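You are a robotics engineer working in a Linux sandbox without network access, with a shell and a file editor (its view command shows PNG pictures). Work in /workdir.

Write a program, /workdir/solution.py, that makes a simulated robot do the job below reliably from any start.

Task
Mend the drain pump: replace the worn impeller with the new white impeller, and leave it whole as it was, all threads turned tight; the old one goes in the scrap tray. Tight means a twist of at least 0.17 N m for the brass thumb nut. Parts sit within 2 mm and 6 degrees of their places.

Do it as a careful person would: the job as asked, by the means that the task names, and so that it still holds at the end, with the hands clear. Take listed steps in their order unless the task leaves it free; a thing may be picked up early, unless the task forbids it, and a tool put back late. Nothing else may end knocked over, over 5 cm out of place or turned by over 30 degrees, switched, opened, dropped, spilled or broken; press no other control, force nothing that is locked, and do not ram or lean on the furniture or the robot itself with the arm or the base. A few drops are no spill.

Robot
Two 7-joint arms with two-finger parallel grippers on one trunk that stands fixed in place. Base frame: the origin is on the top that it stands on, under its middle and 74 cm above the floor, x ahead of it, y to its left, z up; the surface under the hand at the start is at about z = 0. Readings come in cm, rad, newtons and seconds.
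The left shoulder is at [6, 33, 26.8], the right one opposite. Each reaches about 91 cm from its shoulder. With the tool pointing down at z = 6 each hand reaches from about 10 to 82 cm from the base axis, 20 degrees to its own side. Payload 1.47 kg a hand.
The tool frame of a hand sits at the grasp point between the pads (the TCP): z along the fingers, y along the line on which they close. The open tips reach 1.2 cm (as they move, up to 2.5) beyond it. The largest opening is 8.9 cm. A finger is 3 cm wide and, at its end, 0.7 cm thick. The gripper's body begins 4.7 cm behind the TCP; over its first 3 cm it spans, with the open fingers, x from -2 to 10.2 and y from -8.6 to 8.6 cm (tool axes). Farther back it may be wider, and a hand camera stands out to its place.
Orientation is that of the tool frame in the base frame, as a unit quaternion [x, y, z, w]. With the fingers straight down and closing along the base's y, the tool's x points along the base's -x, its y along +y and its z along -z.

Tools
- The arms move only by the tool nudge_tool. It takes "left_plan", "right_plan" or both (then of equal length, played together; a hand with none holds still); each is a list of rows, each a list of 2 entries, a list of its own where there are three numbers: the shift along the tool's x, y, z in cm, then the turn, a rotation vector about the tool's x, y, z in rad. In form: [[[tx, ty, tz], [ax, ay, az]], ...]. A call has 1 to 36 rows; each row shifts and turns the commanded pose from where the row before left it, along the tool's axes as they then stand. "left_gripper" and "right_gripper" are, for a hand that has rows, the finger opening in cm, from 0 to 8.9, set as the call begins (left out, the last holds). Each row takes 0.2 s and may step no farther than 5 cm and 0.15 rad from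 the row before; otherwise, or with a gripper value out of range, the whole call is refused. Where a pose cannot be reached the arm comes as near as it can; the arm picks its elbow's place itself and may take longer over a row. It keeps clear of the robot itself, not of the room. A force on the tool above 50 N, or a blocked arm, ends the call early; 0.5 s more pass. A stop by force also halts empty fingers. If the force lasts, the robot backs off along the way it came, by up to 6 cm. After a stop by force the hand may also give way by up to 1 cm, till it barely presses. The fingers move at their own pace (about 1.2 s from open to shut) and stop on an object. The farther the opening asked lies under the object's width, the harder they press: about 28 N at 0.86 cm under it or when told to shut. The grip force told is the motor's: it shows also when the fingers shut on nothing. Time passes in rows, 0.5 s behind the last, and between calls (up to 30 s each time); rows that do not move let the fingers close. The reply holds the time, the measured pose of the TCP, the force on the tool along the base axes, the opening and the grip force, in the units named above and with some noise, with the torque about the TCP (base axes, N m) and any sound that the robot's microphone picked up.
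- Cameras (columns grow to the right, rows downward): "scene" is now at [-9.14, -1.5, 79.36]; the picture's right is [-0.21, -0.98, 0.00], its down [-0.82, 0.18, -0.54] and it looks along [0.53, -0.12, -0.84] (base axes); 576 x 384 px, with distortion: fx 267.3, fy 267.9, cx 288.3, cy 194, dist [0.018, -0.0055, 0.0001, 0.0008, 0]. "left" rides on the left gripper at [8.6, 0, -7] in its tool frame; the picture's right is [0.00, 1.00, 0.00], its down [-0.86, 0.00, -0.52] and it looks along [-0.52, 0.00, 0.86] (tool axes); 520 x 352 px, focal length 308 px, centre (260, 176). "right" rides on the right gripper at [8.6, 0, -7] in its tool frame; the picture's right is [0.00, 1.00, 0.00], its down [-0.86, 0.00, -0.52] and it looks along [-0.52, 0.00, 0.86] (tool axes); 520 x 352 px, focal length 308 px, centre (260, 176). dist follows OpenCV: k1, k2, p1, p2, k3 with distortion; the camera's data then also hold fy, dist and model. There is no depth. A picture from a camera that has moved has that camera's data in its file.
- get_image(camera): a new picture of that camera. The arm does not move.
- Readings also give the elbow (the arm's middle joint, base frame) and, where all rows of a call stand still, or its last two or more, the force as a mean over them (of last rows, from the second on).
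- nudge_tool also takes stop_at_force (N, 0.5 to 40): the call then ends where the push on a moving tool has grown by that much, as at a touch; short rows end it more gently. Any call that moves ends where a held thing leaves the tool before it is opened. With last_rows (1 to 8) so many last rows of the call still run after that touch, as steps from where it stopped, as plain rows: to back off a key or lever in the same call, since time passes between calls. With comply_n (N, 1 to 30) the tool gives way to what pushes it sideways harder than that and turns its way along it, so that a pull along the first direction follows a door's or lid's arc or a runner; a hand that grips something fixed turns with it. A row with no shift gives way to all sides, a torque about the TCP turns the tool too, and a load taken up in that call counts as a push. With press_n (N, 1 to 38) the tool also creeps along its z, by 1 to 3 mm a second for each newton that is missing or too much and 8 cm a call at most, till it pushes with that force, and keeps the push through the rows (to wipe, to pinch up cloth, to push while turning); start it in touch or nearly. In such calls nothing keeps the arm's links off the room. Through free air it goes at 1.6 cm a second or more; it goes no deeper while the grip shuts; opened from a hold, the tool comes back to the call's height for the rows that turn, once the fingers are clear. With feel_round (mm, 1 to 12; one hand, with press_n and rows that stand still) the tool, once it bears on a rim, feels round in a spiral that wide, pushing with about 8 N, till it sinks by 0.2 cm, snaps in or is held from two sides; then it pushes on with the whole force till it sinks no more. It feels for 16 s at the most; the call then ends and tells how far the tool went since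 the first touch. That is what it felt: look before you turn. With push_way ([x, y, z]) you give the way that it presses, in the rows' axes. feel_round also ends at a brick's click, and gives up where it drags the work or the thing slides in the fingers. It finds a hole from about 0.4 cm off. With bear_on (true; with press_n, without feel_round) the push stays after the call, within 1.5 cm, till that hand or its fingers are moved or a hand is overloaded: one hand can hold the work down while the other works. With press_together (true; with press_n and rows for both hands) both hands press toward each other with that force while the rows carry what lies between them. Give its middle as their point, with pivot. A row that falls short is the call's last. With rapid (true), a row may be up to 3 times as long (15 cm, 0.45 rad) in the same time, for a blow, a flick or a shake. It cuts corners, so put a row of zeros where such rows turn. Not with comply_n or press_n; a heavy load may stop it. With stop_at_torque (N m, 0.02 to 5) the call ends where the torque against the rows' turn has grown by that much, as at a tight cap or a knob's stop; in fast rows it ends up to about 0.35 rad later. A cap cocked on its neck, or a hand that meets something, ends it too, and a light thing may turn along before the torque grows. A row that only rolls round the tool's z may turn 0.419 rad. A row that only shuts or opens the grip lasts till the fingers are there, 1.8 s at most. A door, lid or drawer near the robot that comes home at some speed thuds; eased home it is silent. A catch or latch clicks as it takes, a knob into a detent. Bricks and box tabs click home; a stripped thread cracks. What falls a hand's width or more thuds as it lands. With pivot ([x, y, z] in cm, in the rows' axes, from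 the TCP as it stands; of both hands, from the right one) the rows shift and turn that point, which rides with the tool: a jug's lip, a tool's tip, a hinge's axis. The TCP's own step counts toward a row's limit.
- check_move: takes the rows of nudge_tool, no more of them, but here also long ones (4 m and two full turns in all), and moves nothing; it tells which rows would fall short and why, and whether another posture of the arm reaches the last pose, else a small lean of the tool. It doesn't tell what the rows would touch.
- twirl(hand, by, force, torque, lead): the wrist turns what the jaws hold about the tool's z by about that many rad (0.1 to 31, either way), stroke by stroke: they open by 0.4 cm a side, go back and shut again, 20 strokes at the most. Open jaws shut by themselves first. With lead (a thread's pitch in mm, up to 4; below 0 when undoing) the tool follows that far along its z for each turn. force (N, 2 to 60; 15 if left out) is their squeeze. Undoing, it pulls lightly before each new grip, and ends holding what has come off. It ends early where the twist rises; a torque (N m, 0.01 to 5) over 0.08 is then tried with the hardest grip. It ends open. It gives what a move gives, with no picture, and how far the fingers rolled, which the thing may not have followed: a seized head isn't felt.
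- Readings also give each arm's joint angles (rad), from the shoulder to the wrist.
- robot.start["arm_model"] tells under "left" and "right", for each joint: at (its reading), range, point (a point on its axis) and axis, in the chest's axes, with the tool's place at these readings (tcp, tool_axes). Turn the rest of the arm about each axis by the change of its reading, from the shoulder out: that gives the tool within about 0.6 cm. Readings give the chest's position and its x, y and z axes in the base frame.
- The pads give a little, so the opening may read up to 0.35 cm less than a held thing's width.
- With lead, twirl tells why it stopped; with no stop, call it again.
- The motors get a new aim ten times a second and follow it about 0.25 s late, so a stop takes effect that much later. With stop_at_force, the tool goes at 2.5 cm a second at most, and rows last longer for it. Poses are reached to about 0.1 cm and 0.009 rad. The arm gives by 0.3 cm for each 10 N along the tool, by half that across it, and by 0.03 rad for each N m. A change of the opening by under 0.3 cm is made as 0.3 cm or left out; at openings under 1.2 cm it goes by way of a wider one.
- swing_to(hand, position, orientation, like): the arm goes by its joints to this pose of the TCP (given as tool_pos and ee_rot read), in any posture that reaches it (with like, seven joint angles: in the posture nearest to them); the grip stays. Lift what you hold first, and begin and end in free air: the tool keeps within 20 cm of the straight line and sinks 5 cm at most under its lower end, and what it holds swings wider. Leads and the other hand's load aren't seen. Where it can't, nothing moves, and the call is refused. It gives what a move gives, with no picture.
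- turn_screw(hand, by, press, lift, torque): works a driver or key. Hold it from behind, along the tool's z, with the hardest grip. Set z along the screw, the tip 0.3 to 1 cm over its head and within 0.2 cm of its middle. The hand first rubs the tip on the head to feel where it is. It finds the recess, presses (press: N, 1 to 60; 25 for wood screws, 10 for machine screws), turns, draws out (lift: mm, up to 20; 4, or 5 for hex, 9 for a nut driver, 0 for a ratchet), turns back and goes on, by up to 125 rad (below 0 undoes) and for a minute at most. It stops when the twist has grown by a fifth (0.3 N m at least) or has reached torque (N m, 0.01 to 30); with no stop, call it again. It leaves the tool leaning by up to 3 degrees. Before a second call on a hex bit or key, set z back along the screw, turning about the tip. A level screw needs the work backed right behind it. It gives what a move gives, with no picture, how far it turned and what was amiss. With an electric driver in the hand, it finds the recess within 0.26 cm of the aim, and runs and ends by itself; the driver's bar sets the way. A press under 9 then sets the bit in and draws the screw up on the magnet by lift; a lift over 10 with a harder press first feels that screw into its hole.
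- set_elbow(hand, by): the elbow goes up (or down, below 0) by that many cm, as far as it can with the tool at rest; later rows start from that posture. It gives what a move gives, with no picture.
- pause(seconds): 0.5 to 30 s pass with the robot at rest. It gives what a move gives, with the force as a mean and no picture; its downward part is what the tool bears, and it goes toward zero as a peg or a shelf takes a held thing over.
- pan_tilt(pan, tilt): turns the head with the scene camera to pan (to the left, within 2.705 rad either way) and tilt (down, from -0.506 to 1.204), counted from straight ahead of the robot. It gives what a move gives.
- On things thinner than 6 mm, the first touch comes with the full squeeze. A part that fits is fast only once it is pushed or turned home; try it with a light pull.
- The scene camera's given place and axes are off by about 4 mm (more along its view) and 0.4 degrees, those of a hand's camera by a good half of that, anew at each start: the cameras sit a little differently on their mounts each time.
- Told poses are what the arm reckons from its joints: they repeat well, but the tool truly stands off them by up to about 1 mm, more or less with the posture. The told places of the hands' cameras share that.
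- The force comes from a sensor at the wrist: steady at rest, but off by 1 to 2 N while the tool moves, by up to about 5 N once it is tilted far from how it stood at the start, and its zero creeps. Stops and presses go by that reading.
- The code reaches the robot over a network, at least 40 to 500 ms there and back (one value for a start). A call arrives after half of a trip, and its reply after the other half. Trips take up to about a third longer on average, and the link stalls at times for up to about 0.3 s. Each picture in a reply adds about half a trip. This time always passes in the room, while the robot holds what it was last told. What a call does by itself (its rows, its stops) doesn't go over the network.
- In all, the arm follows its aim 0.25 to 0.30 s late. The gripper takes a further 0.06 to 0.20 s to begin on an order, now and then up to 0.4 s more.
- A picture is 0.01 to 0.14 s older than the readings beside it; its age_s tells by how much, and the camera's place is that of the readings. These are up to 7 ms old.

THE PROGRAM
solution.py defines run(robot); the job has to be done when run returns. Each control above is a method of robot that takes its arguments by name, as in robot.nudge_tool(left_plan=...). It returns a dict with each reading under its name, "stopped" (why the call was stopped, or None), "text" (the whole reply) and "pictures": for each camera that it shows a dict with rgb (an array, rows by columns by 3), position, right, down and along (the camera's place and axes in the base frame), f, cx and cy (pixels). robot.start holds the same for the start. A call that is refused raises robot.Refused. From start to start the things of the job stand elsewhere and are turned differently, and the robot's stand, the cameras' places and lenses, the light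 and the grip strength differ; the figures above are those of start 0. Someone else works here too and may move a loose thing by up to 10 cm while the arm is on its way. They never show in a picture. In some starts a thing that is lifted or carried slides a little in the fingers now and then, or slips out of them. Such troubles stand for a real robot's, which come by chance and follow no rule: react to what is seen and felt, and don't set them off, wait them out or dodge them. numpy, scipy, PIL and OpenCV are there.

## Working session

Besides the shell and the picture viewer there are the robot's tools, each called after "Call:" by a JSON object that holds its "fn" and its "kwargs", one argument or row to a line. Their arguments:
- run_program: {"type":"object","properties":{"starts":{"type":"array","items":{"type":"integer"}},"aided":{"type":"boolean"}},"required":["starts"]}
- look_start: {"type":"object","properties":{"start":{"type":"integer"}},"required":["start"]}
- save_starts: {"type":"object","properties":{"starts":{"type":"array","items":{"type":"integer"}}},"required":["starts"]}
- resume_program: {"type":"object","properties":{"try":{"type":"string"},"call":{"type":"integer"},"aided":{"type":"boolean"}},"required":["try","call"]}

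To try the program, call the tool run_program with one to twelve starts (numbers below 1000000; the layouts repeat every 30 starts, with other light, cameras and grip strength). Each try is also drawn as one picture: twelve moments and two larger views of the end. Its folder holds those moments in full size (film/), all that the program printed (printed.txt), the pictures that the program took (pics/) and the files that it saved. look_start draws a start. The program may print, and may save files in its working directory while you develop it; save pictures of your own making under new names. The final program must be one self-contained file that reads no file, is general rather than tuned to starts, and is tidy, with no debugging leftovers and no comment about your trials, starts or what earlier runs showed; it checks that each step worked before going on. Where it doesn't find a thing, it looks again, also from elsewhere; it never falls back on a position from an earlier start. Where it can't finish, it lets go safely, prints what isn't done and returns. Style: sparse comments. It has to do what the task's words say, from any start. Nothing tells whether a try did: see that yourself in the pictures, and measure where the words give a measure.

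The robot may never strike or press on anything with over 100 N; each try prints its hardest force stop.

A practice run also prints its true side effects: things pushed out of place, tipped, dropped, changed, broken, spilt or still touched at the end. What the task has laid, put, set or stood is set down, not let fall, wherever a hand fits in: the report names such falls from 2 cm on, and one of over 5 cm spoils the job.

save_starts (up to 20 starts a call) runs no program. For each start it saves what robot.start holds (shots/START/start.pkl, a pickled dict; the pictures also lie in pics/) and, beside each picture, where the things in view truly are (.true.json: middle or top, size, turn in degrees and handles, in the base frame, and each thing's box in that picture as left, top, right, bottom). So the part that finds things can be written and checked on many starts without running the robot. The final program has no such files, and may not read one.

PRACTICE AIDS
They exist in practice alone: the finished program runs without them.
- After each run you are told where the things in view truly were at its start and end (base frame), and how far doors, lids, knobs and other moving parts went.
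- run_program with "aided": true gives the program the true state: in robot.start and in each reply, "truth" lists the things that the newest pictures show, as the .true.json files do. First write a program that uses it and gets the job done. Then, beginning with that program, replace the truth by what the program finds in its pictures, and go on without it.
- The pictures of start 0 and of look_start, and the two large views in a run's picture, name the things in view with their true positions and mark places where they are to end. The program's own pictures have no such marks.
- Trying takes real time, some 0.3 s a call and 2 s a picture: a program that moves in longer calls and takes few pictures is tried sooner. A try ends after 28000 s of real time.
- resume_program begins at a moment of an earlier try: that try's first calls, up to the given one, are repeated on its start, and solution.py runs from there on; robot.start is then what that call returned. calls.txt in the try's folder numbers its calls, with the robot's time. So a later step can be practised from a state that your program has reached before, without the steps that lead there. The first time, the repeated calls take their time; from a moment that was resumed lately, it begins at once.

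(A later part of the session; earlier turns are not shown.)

```bash
cd /workdir && cat src/d_job.py
```

```text
# The job

# How far a fit may shift a pose along x, y, z and turn it about them.
LEVEL = np.array([0.5, 0.5, 0.02, 0.002, 0.002, 0.15])
MOUNTED = np.array([0.15, 0.15, 0.2, 0.03, 0.03, 0.1])
THREADED = np.array([0.02, 0.02, 0.3, 0.002, 0.002, 0.001])
RESTING = np.array([0.3, 0.3, 0.02, 0.005, 0.005, 0.15])
ANYHOW = np.array([0.3, 0.3, 0.3, 0.1, 0.1, 0.1])
GOOD_FIT = 0.38
ASIDE = 64.0  # a hand waits this far out, past the bench's end


class Workshop:
    """What is where, how the arms get about, and how things are found."""

    def __init__(self, robot):
        self.robot = robot
        self.hands = [Hand(robot, 'left'), Hand(robot, 'right')]
        self.hand = self.table = self.bench = None
        self.repeats, self.dice = 0, np.random.default_rng(0)
        self.nuts = [Part(f'{side} thumb nut', NUT, 'brass brown white', (0, y, 12.8), 0,
                          [(Z * 0.95, 2.5, 12), (Z * 0.75, 2.5, 12)], 0.64)
                     for side, y in zip(('first', 'second'), STUDS)]
        self.lid = Part('lid', LID, 'blue', Z * 11.4, np.pi, [(Z * 3.95, 3.05, 12), (Z * 1.0, 4.76, 4)], 2.1)
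        self.housing = Part('housing', HOUSING, 'pale white brown', Z * PLATE_TOP, TURN,
                            [(Z * 4.3, 4.4, 12), (np.array([-4.6, 0, 1.42]), 2.2, 2)], 0.65)
        self.worn, self.new = (Part(f'{kind} impeller', IMPELLER, colours, Z * PLATE_TOP, np.pi / 2,
                                    [(Z * 0.9, 4.2, 4), (Z * 0.12, 4.2, 12)], 0.65)
                               for kind, colours in (('worn', 'brown'), ('white', 'white pale brown')))
        self.parts = [*self.nuts, self.lid, self.housing, self.worn, self.new]
        for part in self.parts:
            part.seated = part is not self.new
        self.plate, self.motor = Thing('pump', PLATE, 'pale'), Thing('motor', MOTOR, 'brown brass white pale')
        self.tray, self.leaflet = Thing('scrap tray', TRAY, 'red'), Thing('leaflet', LEAFLET, ' '.join(COLOURS))
        self.columns = [(MAST, pose(-X))] + [(ARM_BASE, pose([*hand.base, 0])) for hand in self.hands]
        self.things = [*self.parts, self.plate, self.motor, self.tray, self.leaflet]

    # What is where

    def standing(self, *leaving):
        held = [hand.load for hand in self.hands]
        return [t for t in self.things if t.pose is not None and t not in (*leaving, *held)]

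    def items(self, *leaving):
        return [(t.shape, t.pose) for t in self.standing(*leaving)]

    def missing(self):
        return any(part.pose is None for part in self.parts)

    def room(self, margin, *leaving):
        items = self.items(*leaving) + self.columns
        if self.plate.pose is not None:
            items += [(shape, self.plate.pose) for shape in [WALL] + [HEAP] * self.missing()]
        return Room(items, margin, margin / 2)

    def pump_parts(self):
        return [self.plate, self.motor, *(part for part in self.parts if part.seated)]

    def place_pump(self, T):
        self.plate.pose = self.motor.pose = T
        for part in self.parts:
            if part.seated:
                part.pose = T @ part.seat

    def pump_outlines(self, views):
        """The pump as it is now assembled, in the form that adjust takes."""
        covered = [self.motor] + [self.worn, self.new] * self.housing.seated
        shown = [t for t in self.pump_parts() if t not in covered]
        return [(view, t.shape, t.pose, [(o.shape, o.pose) for o in shown if o is not t])
                for view in views for t in shown]

    # Moving about

    def route(self, T, opening=None, hand=None):
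        pump = pose(X * 20) if self.plate.pose is None else self.plate.pose
        rooms = [self.room(margin) for margin in (3.0, 1.5, 0.25)]
        return (hand or self.hand).route(T, rooms, pump, opening, 10.0 if self.missing() else 6.0)

    def straighten(self, hand):
        """Bring the arm into its usual posture; a flipped one swings back high over the bench."""
        if hand.flipped():
            place = [38.0, np.clip(hand.polar(hand.aim)[1], -0.8, 0.8), 38.0]
            T = hand.poses([[*place, place[1] + hand.side * hand.roll(hand.aim), 0, 0, 0]])[0]
            hand.follow(self.route(T, hand=hand))
            hand.resync()
            if hand.flipped() and hand.pose[2, 3] > 25:
                hand.unflip(*place)
        hand.raise_elbow()

    def travel(self, T, opening=None, hand=None):
        hand = hand or self.hand
        self.straighten(hand)
        hand.glide(self.route(T, opening, hand), opening)

    def stand_aside(self, hand):
        aside = tool((22, ASIDE * hand.side, 38), 2.2 * hand.side)
        if distance(hand.pose, aside) > 3:
            self.travel(aside, hand=hand)

    def use(self, hand):
        if hand is not self.hand:
            if self.hand:
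                self.stand_aside(self.hand)
            self.hand = hand
        if hand.pump is None:
            self.calibrate()
        self.place_pump(hand.pump)

    def jitter(self):
        """Noise for the costs of choices, so that a step which keeps failing is tried in other ways."""
        return self.repeats * self.dice.random()

    def hands_for(self, *poses):
        """Both hands, the one first that reaches all the poses more easily."""
        def effort(hand):
            radii = np.array([hand.polar(T)[0] for T in poses])
            to_other_arm = min(norm(T[:2, 3] - hand.base * [1, -1]) for T in poses)
            return (max(0, 25 - radii.min(), radii.max() - 66, 29 - to_other_arm) * 10
                    + (hand is not self.hand) * 20 + abs(radii[0] - 45) + 30 * self.jitter())
        return sorted(self.hands, key=effort)

    def ranked(self, grips, leaving, hand):
        """Of the grips (tool pose, width, cost), those that leave the arm room; the cheapest first."""
        rooms = [self.room(margin, *leaving) for margin in (0.25, 1.25, 3.0)]
        on_bench, wrist = Room(self.items() + [(WALL, self.plate.pose)], 2.0, 0), sphere(150) * 12 - Z * 31
        out = []
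        for T, width, cost in grips:
            strain = hand.strain(T)
            if strain > 1 or slant(T) > 0.4 and on_bench.clearance(move(T, wrist)) < 0:
                continue
            points = gripper_points(width + PLAY)
            P = move(T, np.vstack([points, points - Z * 3, points - Z * 6]))
            if rooms[0].admits(P) and rooms[0].clearance(P[-len(points):]) > -0.05:
                cost += 2 * (rooms[1].clearance(P) < -0.05) + (rooms[2].clearance(P) < -0.05)
                cost += 3 * strain ** 2 + 2 * slant(T) ** 2 + 0.15 * abs(hand.roll(T) - hand.roll(hand.aim))
                out.append((T, width, cost + self.jitter()))
        return sorted(out, key=lambda grip: grip[2])

    # Looking

    def overview(self, pan=0.0, tilt_down=1.0):
        for hand in self.hands:
            self.stand_aside(hand)
        self.robot.pan_tilt(pan=pan, tilt=tilt_down)
        return View(self.robot.get_image(camera='scene')['pictures']['scene'])

    def circle(self, point, height):
        """Views of the point from four sides, from about that height over it."""
        hand, room, views = self.hand, self.room(2.0), []
        rolls = np.array([0.6, 2.1, 3.6, 5.1])
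        for roll in rolls if hand.roll(hand.aim) < np.pi else rolls[::-1]:
            options = []
            for shift in np.mgrid[-21:22:3, -21:22:3].reshape(2, -1).T:
                p = point + [*shift, height]
                T = tool(p, hand.polar(pose(p))[1] + hand.side * roll)
                T = raised(T, max(0, -room.clearance(move(T, hand.bulk(7.0)))))
                seen = move(inv(T @ hand.mount), point)
                off_axis = max(0, np.arccos(seen[2] / norm(seen)) - 0.4)
                cost = norm(shift) + 0.7 * T[2, 3] + 30 * hand.strain(T) ** 2 + 40 * off_axis
                options.append((cost + 3 * self.jitter() + 200 * (T[0, 3] < 4 or T[2, 3] > 42), T))
            self.travel(min(options, key=lambda option: option[0])[1], 7.0)
            views.append(hand.look())
        return views

    def survey(self):
        for pan, tilt_down in ((0.0, 1.0), (0.35, 0.9), (-0.35, 0.9), (0.0, 1.2)):
            view = self.table = self.overview(pan, tilt_down)
            self.bench = hulls(blobs(view.mask('wood'))[:1], view.size)
            for _, T in match_blobs(view, LID, view.mask('blue'), self.bench, self.lid.seat[2, 3], 0.35):
                if norm(T[:2, 3]) < 70 and self.find_pump(view, T @ inv(self.lid.seat)):
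                    return
        raise Mishap('the pump was not found')

    def find_pump(self, view, T):
        """Take T as a guess at the pump's pose, note what stands around it, and check it from close by."""
        self.place_pump(T)
        free = shrunk(self.bench, 2) & view.unhidden([(t.shape, t.pose) for t in self.pump_parts()])
        boards = match_blobs(view, LEAFLET, ~view.mask('wood'), free, least=0.7)
        self.leaflet.pose = next((A for _, A in boards if A[0, 3] > 30), None)
        self.tray.pose = self.tray_in(view)
        try:
            self.use(self.hands_for(T)[0])
        except Mishap:
            return False
        return True

    def calibrate(self):
        """Fit the pump's pose and the camera's place on the hand to views from four sides."""
        hand = self.hand
        views = self.circle(move(self.plate.pose, Z * 11), 12.0)
        guesses, mount, fits = [self.plate.pose], hand.mount, []
        if not any(other.pump is not None for other in self.hands):
            lids = [match_blobs(view, LID, view.mask('blue'), view.unhidden(), self.lid.seat[2, 3], 0.35)[:1]
                    for view in views]
            guesses = [T @ inv(self.lid.seat) @ upright(0 * Z, yaw)
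                       for _, T in sorted(sum(lids, []), key=lambda f: -f[0])[:2] for yaw in (0, np.pi)]

        def scene(x, guess):
            self.place_pump(nudged(guess, x[:3], Z * x[3]))
            for view in views:
                view.camera = view.tool @ mount @ pose(x[4:7], rot(x[7:]))
            return self.pump_outlines(views)

        for guess in guesses:
            spread = [1, 1, 0.05, 0.1, 0.3, 0.3, 0.3, 0.008, 0.008, 0.008]
            x, score = adjust(lambda x: scene(x, guess), spread, (18, 8, 4, 3, 2, 1.5, 1.5))
            outlet = [view.share('pale', shape, T, others) for view, shape, T, others in scene(x, guess)
                      if shape is HOUSING]
            fits.append((score + 0.25 * sum(outlet), score, x, guess))
        _, score, x, guess = max(fits, key=lambda fit: fit[0], default=(0, 0, None, None))
        if score < 0.45:
            raise Mishap('the pump was not seen where it was expected')
        scene(x, guess)
        hand.pump, hand.mount = self.plate.pose, mount @ pose(x[4:7], rot(x[7:]))

    def searches(self, thing):
        """Sets of views: round the thing's last known place, from the head, then all over the bench."""
        x, y = self.plate.pose[:2, 3]
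        spots = [None, (x + 5, y), (22, 12), (22, -12), (x + 12, 38), (x + 12, -38), None]
        for spot in spots if thing.last is None else [thing.last[:2], *spots]:
            if spot is None:
                yield [self.overview()]
            else:
                self.use(self.hands_for(pose([*spot, 0]))[0])
                yield self.circle(np.array([*spot, 0]), 25.0)

    def tray_in(self, view):
        trays = match_blobs(view, TRAY, view.mask('red'), view.unhidden(self.items(self.tray)), least=0.62)
        return next((T for _, T in trays if self.table.sample(self.bench, T[:3, 3])), None)

    def find_tray(self):
        for views in self.searches(self.tray):
            for view in views:
                self.tray.pose = self.tray_in(view)
                if self.tray.pose is not None:
                    return
        raise Mishap('the scrap tray was not found')

    def unexplained(self, view, part):
        """The pixels of the part's colour that no known thing accounts for, and those that one does."""
        mask = view.mask(part.colour)
        alike = [(t.shape, t.pose) for t in self.standing(part) if part.colour in t.colours]
        known = ~view.unhidden(alike, 3)
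        if part.colour not in self.plate.colours:
            tops = [(t.shape, t.pose) for t in self.pump_parts() if part.colour not in t.colours]
            known &= ~view.silhouette(*tops) | ~view.unhidden([item for item in alike if item[0] is not MOTOR], 3)
        return mask & ~known, mask & known

    def clues(self, part, views):
        """Points on or over the bench at which the views show something like the part; the likeliest first."""
        P = Room(self.items(part, self.leaflet), 0, 0).ground()[::2, ::2]
        on_bench = self.table.sample(self.bench, P * [1, 1, 0])
        on_bench &= (P[..., 0] > 0) & (abs(P[..., 1]) < ASIDE)
        on_bench &= move(inv(self.plate.pose), P)[..., 0] < WALL.corners[0, 0] - 2
        tall = self.columns + [item for item in self.items() if item[0] is LEAFLET]
        on_bench &= Room(tall, min(part.radius, 2.0), 0).top[::2, ::2] == 0
        P = P + Z * part.centre[2]
        votes = np.mean([v.sample(v.specks(self.unexplained(v, part)[0], part.radius), P) for v in views], 0)
        size = min(part.radius, 3.5)
        votes, out = (blur(votes, size) - blur(votes, 3 * size)) * on_bench, []
        while votes.max() > 0.1 and len(out) < 4:
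            out.append(P.reshape(-1, 3)[votes.argmax()])
            votes[norm((P - out[-1])[..., :2], axis=2) < part.radius + 1] = 0
        return out

    def find(self, part):
        tried = []
        for wide in self.searches(part):
            for clue in self.clues(part, wide)[:3]:
                if all(norm(clue - other) > 2.5 for other in tried):
                    tried.append(clue)
                    self.use(self.hands_for(pose(clue))[0])
                    views = self.circle(clue, 12.0)
                    seeds = [seed for seed in self.clues(part, views) if norm((seed - clue)[:2]) < 8]
                    if any(self.identify(part, views, seed) for seed in seeds[:2]):
                        return
        raise Mishap(f'the {part.name} was not found')

    def identify(self, part, views, seed):
        """Work out how the part lies at the seed, if that is what shows there."""
        others, evidence, fits = self.items(part), [], []
        taller = [(Shape([solid]), T) for shape, T in others for solid in shape.solids
                  if move(T, solid.corners)[:, 2].max() > seed[2]]
        for view in views:
            blob, doubtful = self.unexplained(view, part)
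            free = view.unhidden(taller) & ~doubtful
            near = view.silhouette((Shape([post(part.radius + 0.7, -part.radius, part.radius)]), pose(seed)))
            evidence.append((view, blob & free & near, free))
        if sum(np.count_nonzero(blob) > 60 for _, blob, _ in evidence) < 2:
            return False
        room, seat = Room(others, 0, 0), self.plate.pose @ part.seat

        def gap(T):
            P = move(T, part.shape.corners)
< truncated lines 296-416 >
...(0).corners)
            lowest = tips[tips[:, 2] < tips[:, 2].min() + 0.05].mean(0)
            touches.append((tool(top - lowest, yaw, (x, y, 0)), -PLAY, 0))
        touches = self.ranked(touches, [part], hand)[:60]
        space = room.CELL * distance_transform_edt(room.top < P[:, 2].min() + 0.6).T

        def freedom(shift, enough):
            return np.minimum(space[tuple(room.cells(P + shift).T)], enough).mean()

        shifts = [rot(Z * TURN * k / 36) @ X * length for k in range(36) for length in (3, 6, 9, 12)]
        for shift in sorted(shifts, key=lambda s: 0.2 * norm(s) - freedom(s, 6) + 0.3 * self.jitter()):
            way = np.linspace(0 * Z, shift, 13)
            if (freedom(shift, 6) > freedom(0, 6) + 1 and self.table.sample(self.bench, (top + 2 * shift) * [1, 1, 0])
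                    and min(freedom(s, 1) for s in way) > freedom(0, 1) - 0.04):
                for T, _, _ in touches:
                    if room.admits(np.vstack([move(T, gripper_points(0)) + s for s in way])):
                        yield T, shift

    def drag(self, part):
        for hand in self.hands_for(part.pose):
            for T, shift in islice(self.drags(part, hand), 12):
                self.use(hand)
                if hand.can_follow(self.route(backed(T, 6.0)) + between(T, nudged(T, shift), 1.0)):
                    self.travel(backed(T, 6.0), 0)
                    hand.touch(T, 4)
                    way = between(hand.aim, nudged(hand.aim, shift), 0.4)
                    hand.follow(way, press_n=4, push_way=(-T[2, :3]).tolist())
                    hand.touch(backed(hand.aim, 6.0), 15, 1.0)
                    part.pose = nudged(part.pose, shift)
                    return

    def clear_of_studs(self, grips):
        return [grip for grip in grips if abs(grip[0][:3, 1] @ self.plate.pose[:3, 1]) < 0.5]

    def seatings(self, part, held, hand):
        """The grips that put the held part on its seat; none if it is not held squarely."""
        if slant(held) > 0.25 or abs(move(held, part.band)[0]) > 0.8:
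            return []
        turns = {NUT: 16, IMPELLER: 4}.get(part.shape, 1)
        seat = self.plate.pose @ part.seat
        grips = [(seat @ upright(0 * Z, TURN * k / turns) @ inv(held), part.width, 0) for k in range(turns)]
        return self.ranked(self.clear_of_studs(grips) if part.shape is IMPELLER else grips, self.pump_parts(), hand)

    def fetch(self, part):
        grip, width = self.choose_grip(part)
        hand, held = self.hand, inv(grip) @ part.pose
        self.travel(backed(grip, 6.0), width + PLAY)
        self.recognise(part)
        grip = part.pose @ inv(held)
        hand.go(backed(grip, 3.0))
        if hand.touch(grip, 6):
            if not part.seated:
                part.lose(part.pose)
            raise Mishap(f'the fingers met something on the way to the {part.name}')
        self.recognise(part)
        if distance(grip @ held, part.pose) > 0.3:
            raise Mishap(f'the {part.name} has moved')
        if part.seated and part.shape is NUT:
            self.unscrew(part)
        else:
            hand.grip(0)
        if abs(hand.width - width) > 0.4:
            part.lose(part.pose)
            raise Mishap(f'the fingers missed the {part.name}')
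        hand.load, hand.held = part, inv(hand.pose) @ part.pose
        hand.held[1, 3] = held[1, 3]
        below = Room(self.items(), 0.5, 1.5).clearance(move(part.pose, part.points), 4.0)
        rise = max(-below, STUD_TOP + 1.5 - part.pose[2, 3] if part.seated and part.shape is not IMPELLER else 3.2)
        low = part.pose[2, 3] < 5
        overhung = low and Room(self.items(), 0.25, 0).clearance(move(hand.aim, hand.bulk())) < -4
        if hand.touch(backed(hand.aim, 6.0) if overhung else raised(hand.aim, rise), 40, 1.0 if low else 0.3):
            hand.release()
            part.lose(part.pose)
            raise Mishap(f'the {part.name} does not come free')
        part.seated = False

    def centre_on(self, nut):
        hand = self.hand
        hand.grip(nut.opening)
        self.recognise(nut)
        hand.go(tool(move(nut.pose, Z * nut.reach), yaw_and_lean(hand.pose)[0]), 1.0)

    def unscrew(self, nut):
        """Near the thread's end the nut may merely bind on its stud, so a light pull is tried there."""
        hand = self.hand
        for _ in range(7):
            before, off = hand.pose[2, 3], False
            if distance(self.plate.pose @ nut.seat, nut.pose) > 0.55:
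                hand.grip(0)
                off = not hand.touch(raised(hand.aim, 1.2), 12, 0.2)
            if off or 'come off' in hand.call('twirl', hand=hand.name, by=-31, force=25, lead=-1):
                nut.pose = raised(nut.pose, hand.pose[2, 3] - before)
                return
            self.centre_on(nut)
        raise Mishap(f'the {nut.name} does not come off its thread')

    def check_hold(self):
        """Measure how the load lies in the fingers, in case it has slid; return the view."""
        hand, part = self.hand, self.hand.load
        view = hand.look()
        last, y = hand.pose @ hand.held, hand.pose[:3, 1]
        x = np.cross(y, last[:3, 2]) if abs(y @ last[:3, 2]) < 0.5 else hand.pose[:3, 0]
        z = np.cross(x, y)
        axes, spin = np.c_[x, y, z], 0.2 if part.period else 0.001
        free = view.unhidden()
        evidence = [(view, view.mask(part.colour) & free & grown(view.silhouette((part.shape, last)), 35), free)]
        steps = [(0.3 * x, 0 * Z), (0.3 * z, 0 * Z), (0 * Z, 0.1 * y), (0 * Z, spin / 2 * z)]
        guess = climb(lambda T: overlap(part.shape, T, evidence), last, steps)[1]
        T, score = refine([view], part.shape, last, [0.03, 0.03, 0.01, 0.003, 0.005, spin / 10], axes=axes)
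        for start in (last, guess):
            other, merit = refine([view], part.shape, start, [0.4, 0.04, 0.4, 0.01, 0.2, spin], axes=axes)
            if merit > score + 0.04:
                T, score = other, merit
        hand.sure = score > GOOD_FIT * 0.8
        if hand.sure:
            hand.held = inv(hand.pose) @ T
        view.screens.append((part.shape, hand.pose @ hand.held))
        return view

    # Putting down

    def free_spots(self, part):
        """Tool poses that put the load on bare table near the pump, as upright as can be; the handiest first."""
        hand = self.hand
        _, lean, height = part.stance(hand.held, hand.width)
        yaw, pump = yaw_and_lean(hand.aim)[0], self.plate.pose[:2, 3]
        spots = [tool((x, y, height), yaw + turn, lean) for x in np.arange(10, 66, 2.0) for y in np.arange(-50, 52, 2.0)
                 for turn in np.arange(4) * np.pi / 2]
        spots.sort(key=lambda T: norm(T[:2, 3] - pump) + 2 * abs(hand.roll(T) - hand.roll(hand.aim))
                   + 4 * self.jitter())
        wood, bulk, wrist = self.table.mask('wood'), hand.bulk(hand.width + PLAY), sphere(150) * 12 - Z * 31
        on_bench = Room(self.items() + [(WALL, self.plate.pose)], 2.0, 0)
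        askew = bool(tilt(tool(0 * Z, 0, lean) @ hand.held) > 0.05)
        for spacing, strain in [(9.0, 0.3)] * askew + [(5.0, 0.3), (3.5, 0.6), (2.0, 0.9)]:
            around, apart = self.room(spacing / 2), self.room(spacing)
            for T in spots:
                outline = move(T @ hand.held, part.shape.corners) * [1, 1, 0]
                if (apart.clearance(outline) >= 0 and hand.strain(T) < strain
                        and self.table.sample(wood, outline).all() and around.clearance(move(T, bulk)) > -0.6
                        and (slant(T) < 0.4 or on_bench.clearance(move(T, wrist)) > 0)):
                    yield T

    def park(self, part):
        hand, refused = self.hand, []
        held = hand.held
        for T in self.free_spots(part):
            if any(distance(T, other) < 7 and norm(difference(T, other)[1]) < 1 for other in refused):
                continue
            refused.append(T)
            route = self.route(raised(T, 7.0))
            if hand.can_follow(route + [T]):
                hand.glide(route)
                P = move(T @ held, part.shape.corners)
                patch = Shape([Box((P.min(0) - 1.5) * [1, 1, 0], (P.max(0) + 1.5) * [1, 1, 0] + Z * 0.1)])
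                if self.check_hold().share('other', patch, pose(), self.items()) < 0.1 + 0.04 * len(refused):
                    return self.set_down(part, T @ held, 0.0)
        raise Mishap(f'there is no room to put the {part.name} down')

    def set_down(self, part, T, floor):
        """Lower the load at about the pose T till it touches the floor, let go, and see that it stands."""
        hand = self.hand

        def height(A):
            return move(A, hand.bulk())[:, 2].min() - floor

        def over(by):
            A = T @ inv(hand.held)
            return raised(A, by - height(A))

        hand.go(over(1.2))
        self.check_hold()
        touched = hand.touch(over(-0.7 - 0.3 * self.repeats), 4, 0.2)
        if not touched or height(hand.pose) > 0.5 + 0.3 * self.repeats:
            raise Mishap(f'the {part.name} did not meet the surface where it should')
        hand.release()
        hand.touch(backed(hand.aim, 6.0), 15, 1.0)
        if tilt(part.pose) > 0.25 or not hand.sure:
            part.lose(part.pose)
            raise Mishap(f'the {part.name} may not stand upright yet')
        part.pose = upright([*part.pose[:2, 3], floor], rotvec(part.pose[:3, :3])[2])
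        self.recognise(part)

    def tray_spots(self, part):
        """Grips that put the load in the tray; a lean helps where the tray stands close to the arm's base."""
        hand, tray = self.hand, self.tray.pose
        across = rot(Z * hand.polar(tray)[1]) @ Y
        return [(nudged(tray @ upright((x, y, TRAY_FLOOR + part.radius * lean), yaw), 0 * Z, across * lean)
                 @ inv(hand.held), part.width, np.hypot(x, y) / 3 + 8 * lean)
                for x in (-1.5, 0, 1.5) for y in (-2.5, 0, 2.5) for lean in (0, 0.2) for yaw in np.arange(8) * TURN / 8]

    def scrap(self, part):
        hand = self.hand
        for _ in range(4):
            tray = self.tray.pose
            if tray is None or slant(hand.held) > 0.35:
                break
            options = self.ranked(self.tray_spots(part), [], hand)
            route = options and self.route(raised(options[0][0], 10.0))
            if not options or not hand.can_follow(route + [options[0][0]]):
                break
            T = options[0][0] @ hand.held
            hand.glide(route)
            self.tray.pose = self.tray_in(self.check_hold())
            if self.tray.pose is None:
                self.tray.lose(tray)
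            elif distance(tray, self.tray.pose) < 1.0:
                return self.set_down(part, nudged(T, difference(tray, self.tray.pose)[0]), TRAY_FLOOR)
        self.park(part)
        raise Mishap(f'the {part.name} could not be brought to the tray')

    # Fitting

    def fit(self, part):
        hand = self.hand
        options = self.seatings(part, hand.held, hand)
        if not options or not hand.sure:
            self.park(part)
            raise Mishap(f'the {part.name} has to be gripped anew')
        seat = options[0][0] @ hand.held
        entry = (SHAFT_TOP if part.shape is IMPELLER else STUD_TOP) - seat[2, 3]
        started = {NUT: 0.8, IMPELLER: 1.25}.get(part.shape, 0.15)

        def gap():
            return (hand.pose @ hand.held)[2, 3] - seat[2, 3]

        self.travel(raised(seat @ inv(hand.held), entry + 2.0))
        for offset in (0 * X, 0 * X, X, -X, Y, -Y):
            self.check_hold()
            if not hand.sure or slant(hand.held) > 0.3:
                raise Mishap(f'the {part.name} has slid in the fingers')
            hand.go(raised(nudged(seat, 0.1 * offset) @ inv(hand.held), entry + 0.5), 1.0)
            hand.touch(raised(nudged(seat, 0.1 * offset) @ inv(hand.held), -0.4), 8, 0.25)
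            if started <= gap() < 0.5:
                hand.follow([hand.aim] * 2, press_n=10, feel_round=2)
            if gap() < started:
                break
            hand.touch(raised(hand.aim, entry + 1.5 - gap()), 30)
        else:
            self.park(part)
            raise Mishap(f'the {part.name} does not go on')
        if part.shape is IMPELLER:
            hand.touch(raised(hand.aim, -1.5), 20, 0.2)
        hand.release()
        part.seated = True
        if part.shape is NUT:
            self.tighten(part)
        elif part.shape is IMPELLER:
            self.push_home(part)
        hand.touch(raised(hand.aim, 6.0), 15, 1.0)
        self.check_seat(part, seat)

    def push_home(self, part):
        hand = self.hand
        top = part.seat[2, 3] + part.shape.height + fingertip(0)
        over = tool([*self.plate.pose[:2, 3], top], yaw_and_lean(hand.aim)[0])
        hand.touch(raised(hand.aim, 5.0), 15, 1.0)
        hand.go(raised(over, 2.0), opening=0)
        hand.grip(0)
        hand.touch(raised(over, -0.5), 6, 0.2)
        hand.push(min(40 + 2 * self.repeats, 44))
        gap = hand.pose[2, 3] - top
        hand.go(raised(over, 2.0), 1.0)
        hand.grip(part.opening)
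        if gap > 0.18:
            raise Mishap(f'the {part.name} does not go home')

    def tighten(self, nut):
        hand = self.hand
        seat = self.plate.pose @ nut.seat
        self.centre_on(nut)
        for _ in range(6):
            stopped = hand.call('twirl', hand=hand.name, by=31, force=15, lead=1, torque=0.3)
            self.centre_on(nut)
            if 'twist' in stopped or 'torque' in stopped:
                break
        for _ in range(5):
            start = tool(move(seat, Z * nut.reach), hand.polar(seat)[1] + hand.side * np.pi + 0.5)
            hand.glide(hand.route(start))
            hand.grip(0)
            if abs(hand.width - nut.width) > 0.4:
                raise Mishap(f'the {nut.name} is not on its stud')
            turn = [nudged(hand.aim, 0 * Z, -Z * angle) for angle in np.arange(0.03, 1.0, 0.03)]
            stopped = hand.follow(turn, stop_at_torque=0.27)
            hand.grip(nut.opening)
            if 'torque' in stopped:
                return
        raise Mishap(f'the {nut.name} does not get tight')

    def check_seat(self, part, seat):
        part.pose = seat
        T, score = self.measure(part, self.hand.look(), MOUNTED, self.items(part, self.motor))
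        if score < GOOD_FIT or distance(seat, T) > 0.3:
            raise Mishap(f'the {part.name} is not on its seat')

    def withdraw(self):
        if self.hand:
            if self.hand.load:
                self.park(self.hand.load)
            self.stand_aside(self.hand)


def run(robot):
    job = Job(robot)
    steps = job.steps()
    try:
        while steps:
            job.attempt(steps[0][1])
            steps.pop(0)
    except (Mishap, robot.Refused) as trouble:
        print(f'Stopped: {trouble}. Not done: {"; ".join(name for name, _ in steps)}.')
    try:
        job.attempt(job.withdraw)
    except (Mishap, robot.Refused) as trouble:
        print(f'The arm could not withdraw: {trouble}.')
```

View /workdir/runs/050_start128/film.png

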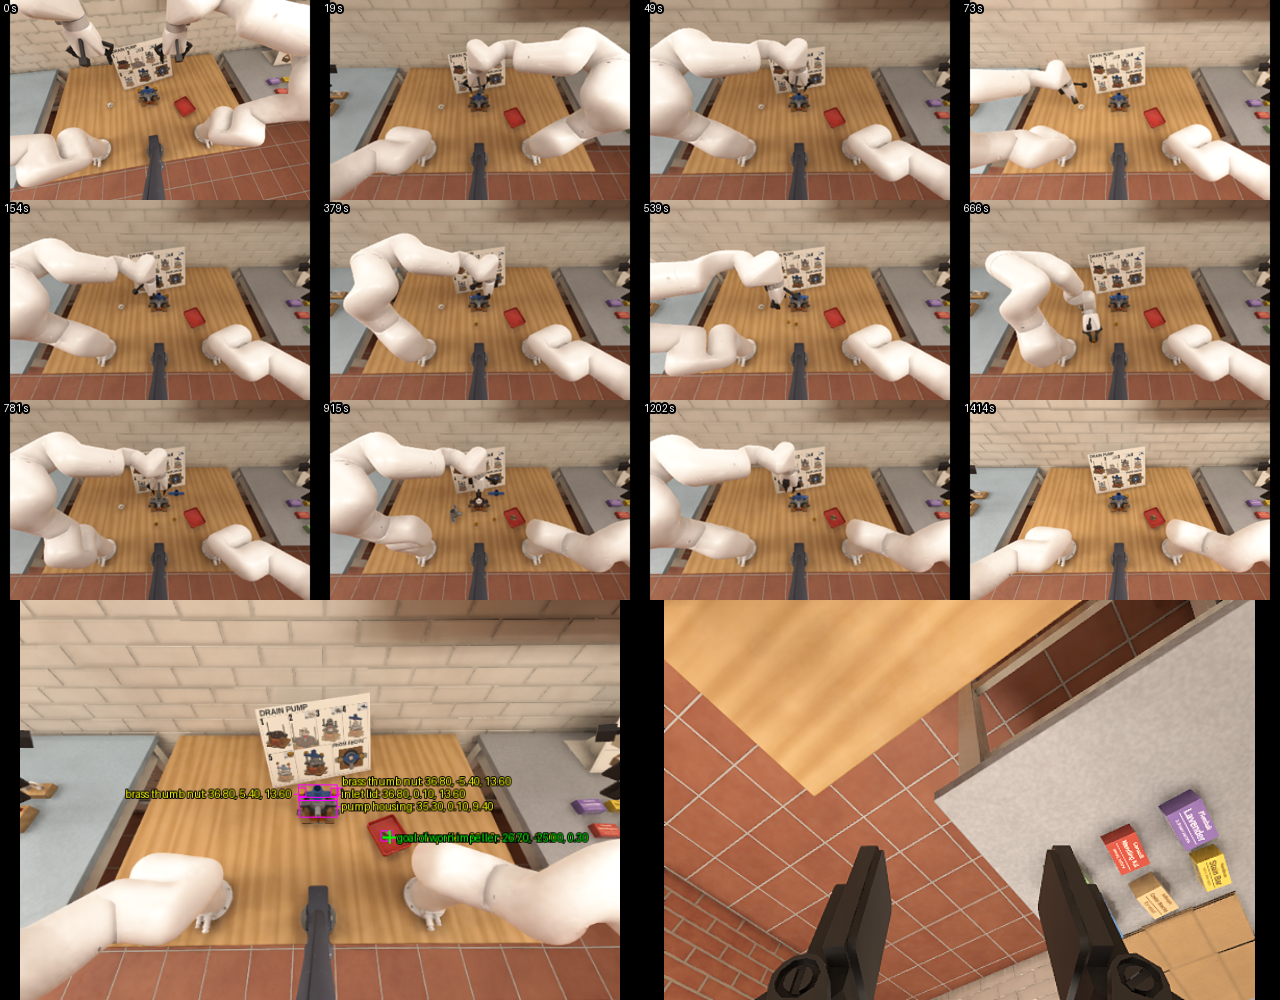

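View /workdir/runs/050_start126/film.png

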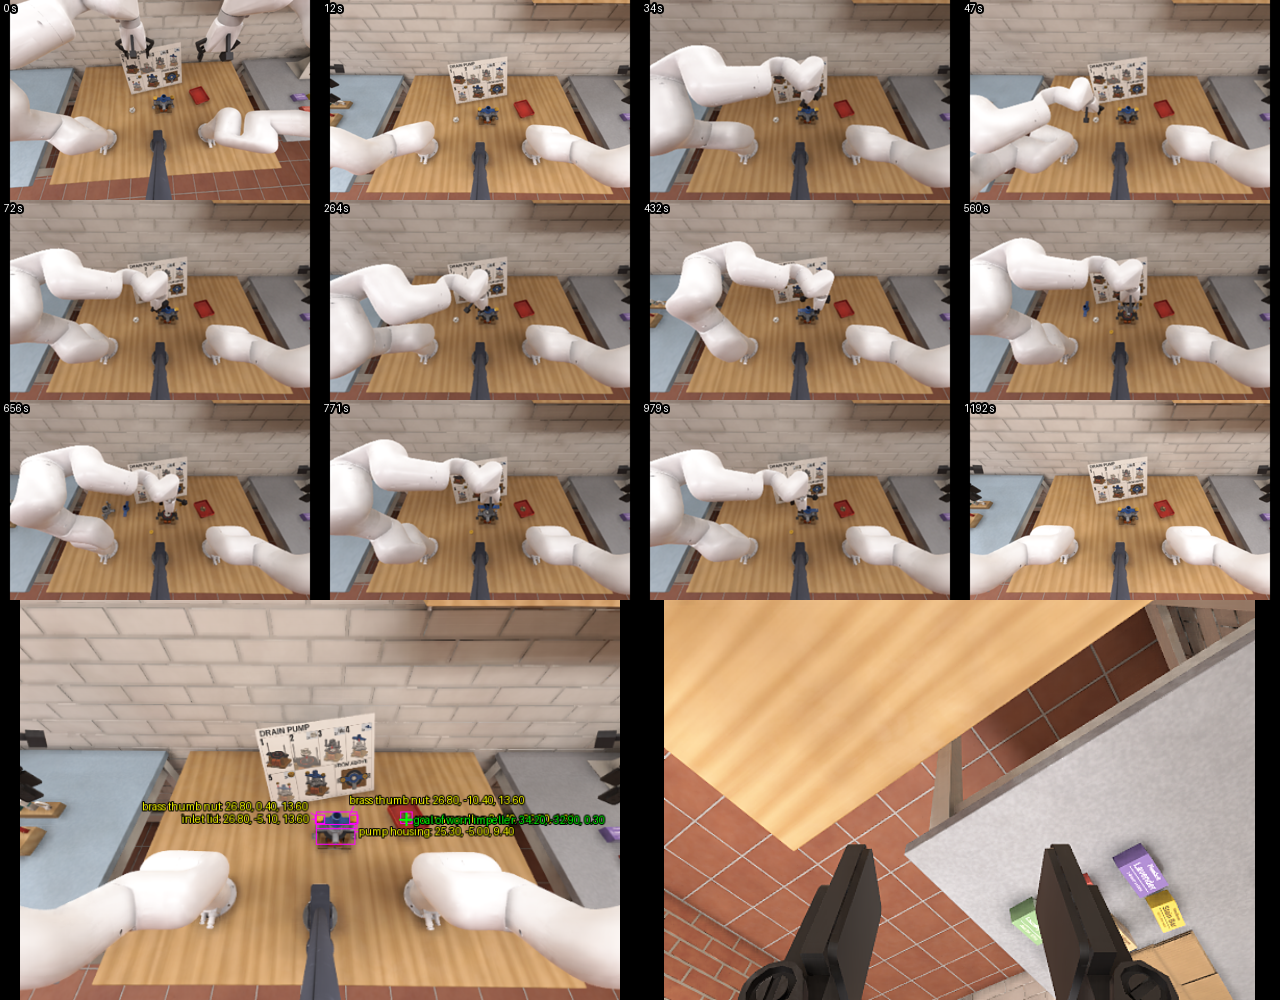

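```bash
cd /workdir && sed -n 294,418p src/d_job.py
```

```text
        def gap(T):
            P = move(T, part.shape.corners)
            return min(P[:, 2].min(), room.clearance(P), key=abs)

        loose = match_freely(part, seed, evidence)
        resting = [raised(T, -gap(T)) for T in map(part.settled, loose) if abs(gap(T)) < 1.0]
        seated = [seat] if distance(seat, pose(seed)) < 6 else []
        for guesses, spread, bonus in ((loose, ANYHOW, 0), (resting, RESTING, 0.06), (seated, MOUNTED, 0.06)):
            for guess in guesses:
                T, score = refine(views, part.shape, guess, spread, others)
                match = overlap(part.shape, T, evidence)
                if score > GOOD_FIT and match > 0.45:
                    sunk = np.clip(-move(T, part.points)[:, 2].min(), 0, 1)
                    fits.append((score + 0.5 * match + bonus - 0.5 * sunk, T))
        if not fits:
            return False
        T = max(fits, key=lambda fit: fit[0])[1]
        if tilt(T) < 0.08:
            T = upright(T[:3, 3], rotvec(T[:3, :3])[2])
        lowest = move(T, part.shape.corners)[:, 2].min()
        part.pose = raised(T, -lowest) if lowest < 0.2 else T
        shift = difference(seat, T)[0]
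        part.seated = bool(tilt(T) < 0.15 and norm(shift[:2]) < 0.3 and shift[2] < (1.0 if part.shape is NUT else 0.3))
        return True

    def measure(self, part, view, spread, others):
        """The part's pose and how well it fits. A nut on its stud only moves along that, but is judged with play."""
        if not (part.seated and part.shape is NUT):
            return refine([view], part.shape, part.pose, spread, others)
        seat = self.plate.pose @ part.seat
        T, score = max((refine([view], NUT, raised(seat, up), THREADED, others) for up in (0, 0.35, 0.7)),
                       key=lambda fit: fit[1])
        loose, merit = refine([view], NUT, T, MOUNTED, others)
        return T, max(score, merit * (distance(T, loose) < 0.45))

    def recognise(self, part):
        """Look at the part from close by and update its pose, unless it is hidden; it is lost if it is not there."""
        view, others = self.hand.look(), self.items(part)
        if len(view.outline(part.shape, part.pose, others)[0]) < 20:
            return
        T, score = self.measure(part, view, LEVEL, others)
        if score < GOOD_FIT * 0.9 or all(view.share(colour, part.shape, T, others) < 0.3 for colour in part.colours):
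            part.lose(part.pose)
            raise Mishap(f'the {part.name} is not where it was')
        part.pose = T


class Job(Workshop):
    """The handling of the parts."""

    def steps(self):
        steps = [('find the pump', self.survey), ('find the white impeller', lambda: self.find(self.new))]
        for part in (*self.nuts, self.lid, self.housing):
            steps.append((f'take off the {part.name}', lambda part=part: self.transfer(part, self.park)))
        steps.append(('put the worn impeller in the scrap tray', lambda: self.transfer(self.worn, self.scrap)))
        for part in (self.new, self.housing, self.lid, *self.nuts):
            steps.append((f'fit the {part.name}', lambda part=part: self.transfer(part, self.fit)))
        return steps

    def attempt(self, step):
        """Do the step, again after each mishap until one keeps coming back."""
        mishaps, self.repeats = Counter(), 0
        while True:
            try:
                if mishaps:
                    self.back_off()
                return step()
            except Mishap as mishap:
                self.repeats = mishaps[str(mishap)]
                mishaps[str(mishap)] += 1
                if self.repeats >= (2 if 'not found' in str(mishap) else 7):
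                    raise
                print(f'Trying again: {mishap}.')

    def back_off(self):
        hand = self.hand
        if hand:
            if hand.squeezing and not hand.load:
                hand.grip(hand.width + PLAY)
            if hand.aim[2, 3] < 22:
                hand.touch(raised(hand.aim, 6.0) if hand.load else backed(hand.aim, 6.0), 15, 1.0)
            self.straighten(hand)

    def transfer(self, part, put):
        if self.hand.load is not part:
            if part is self.worn and self.tray.pose is None:
                self.find_tray()
            if part.pose is None:
                self.find(part)
            self.fetch(part)
        self.straighten(self.hand)
        self.check_hold()
        put(part)

    # Picking up

    def choose_grip(self, part):
        """Switch to a hand that can grip the part and bring it on; return the tool's pose and the width."""
        T = self.plate.pose @ part.seat if part.seated else part.pose
        goals = [self.plate.pose] + [self.tray.pose] * (part is self.worn)
        for kind in [part.grips] * bool(part.seated or tilt(T) < 0.1) + [part.pinches] * (not part.seated):
            grips = self.clear_of_studs(kind(T)) if part.seated and part.shape is IMPELLER else kind(T)
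            for hand in self.hands_for(T, *goals):
                options = []
                for grip, width, cost in self.ranked(grips, self.pump_parts() if part.seated else [part], hand)[:40]:
                    seats = self.seatings(part, inv(grip) @ T, hand)
                    crosswise = part in (self.lid, self.housing) and abs(grip[:3, 1] @ T[:3, 1]) < 0.5
                    options.append((cost + 2 * crosswise + (seats[0][2] if seats else 6), grip, width))
                for _, grip, width in sorted(options, key=lambda option: option[0]):
                    self.use(hand)
                    if hand.can_follow(self.route(backed(grip, 6.0), width + PLAY) + [grip]):
                        return part.pose @ inv(T) @ grip, width
        if not part.seated:
            self.drag(part)
        part.lose(part.pose)
        raise Mishap(f'there was no room to grip the {part.name}')

    def drags(self, part, hand):
        """Poses of the shut fingers on top of the part, each with a shift that brings it into the open."""
        P, room, touches = move(part.pose, part.points), self.room(0.25, part), []
        top = P[P[:, 2] > P[:, 2].max() - 0.1].mean(0)
        for yaw, x, y in product(np.arange(16) * TURN / 16, np.arange(-4, 5) * 0.25, np.arange(-4, 4) * 0.25):
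            tips = move(tool(0 * Z, yaw, (x, y, 0)), fingers(0).corners)
            lowest = tips[tips[:, 2] < tips[:, 2].min() + 0.05].mean(0)
            touches.append((tool(top - lowest, yaw, (x, y, 0)), -PLAY, 0))
```

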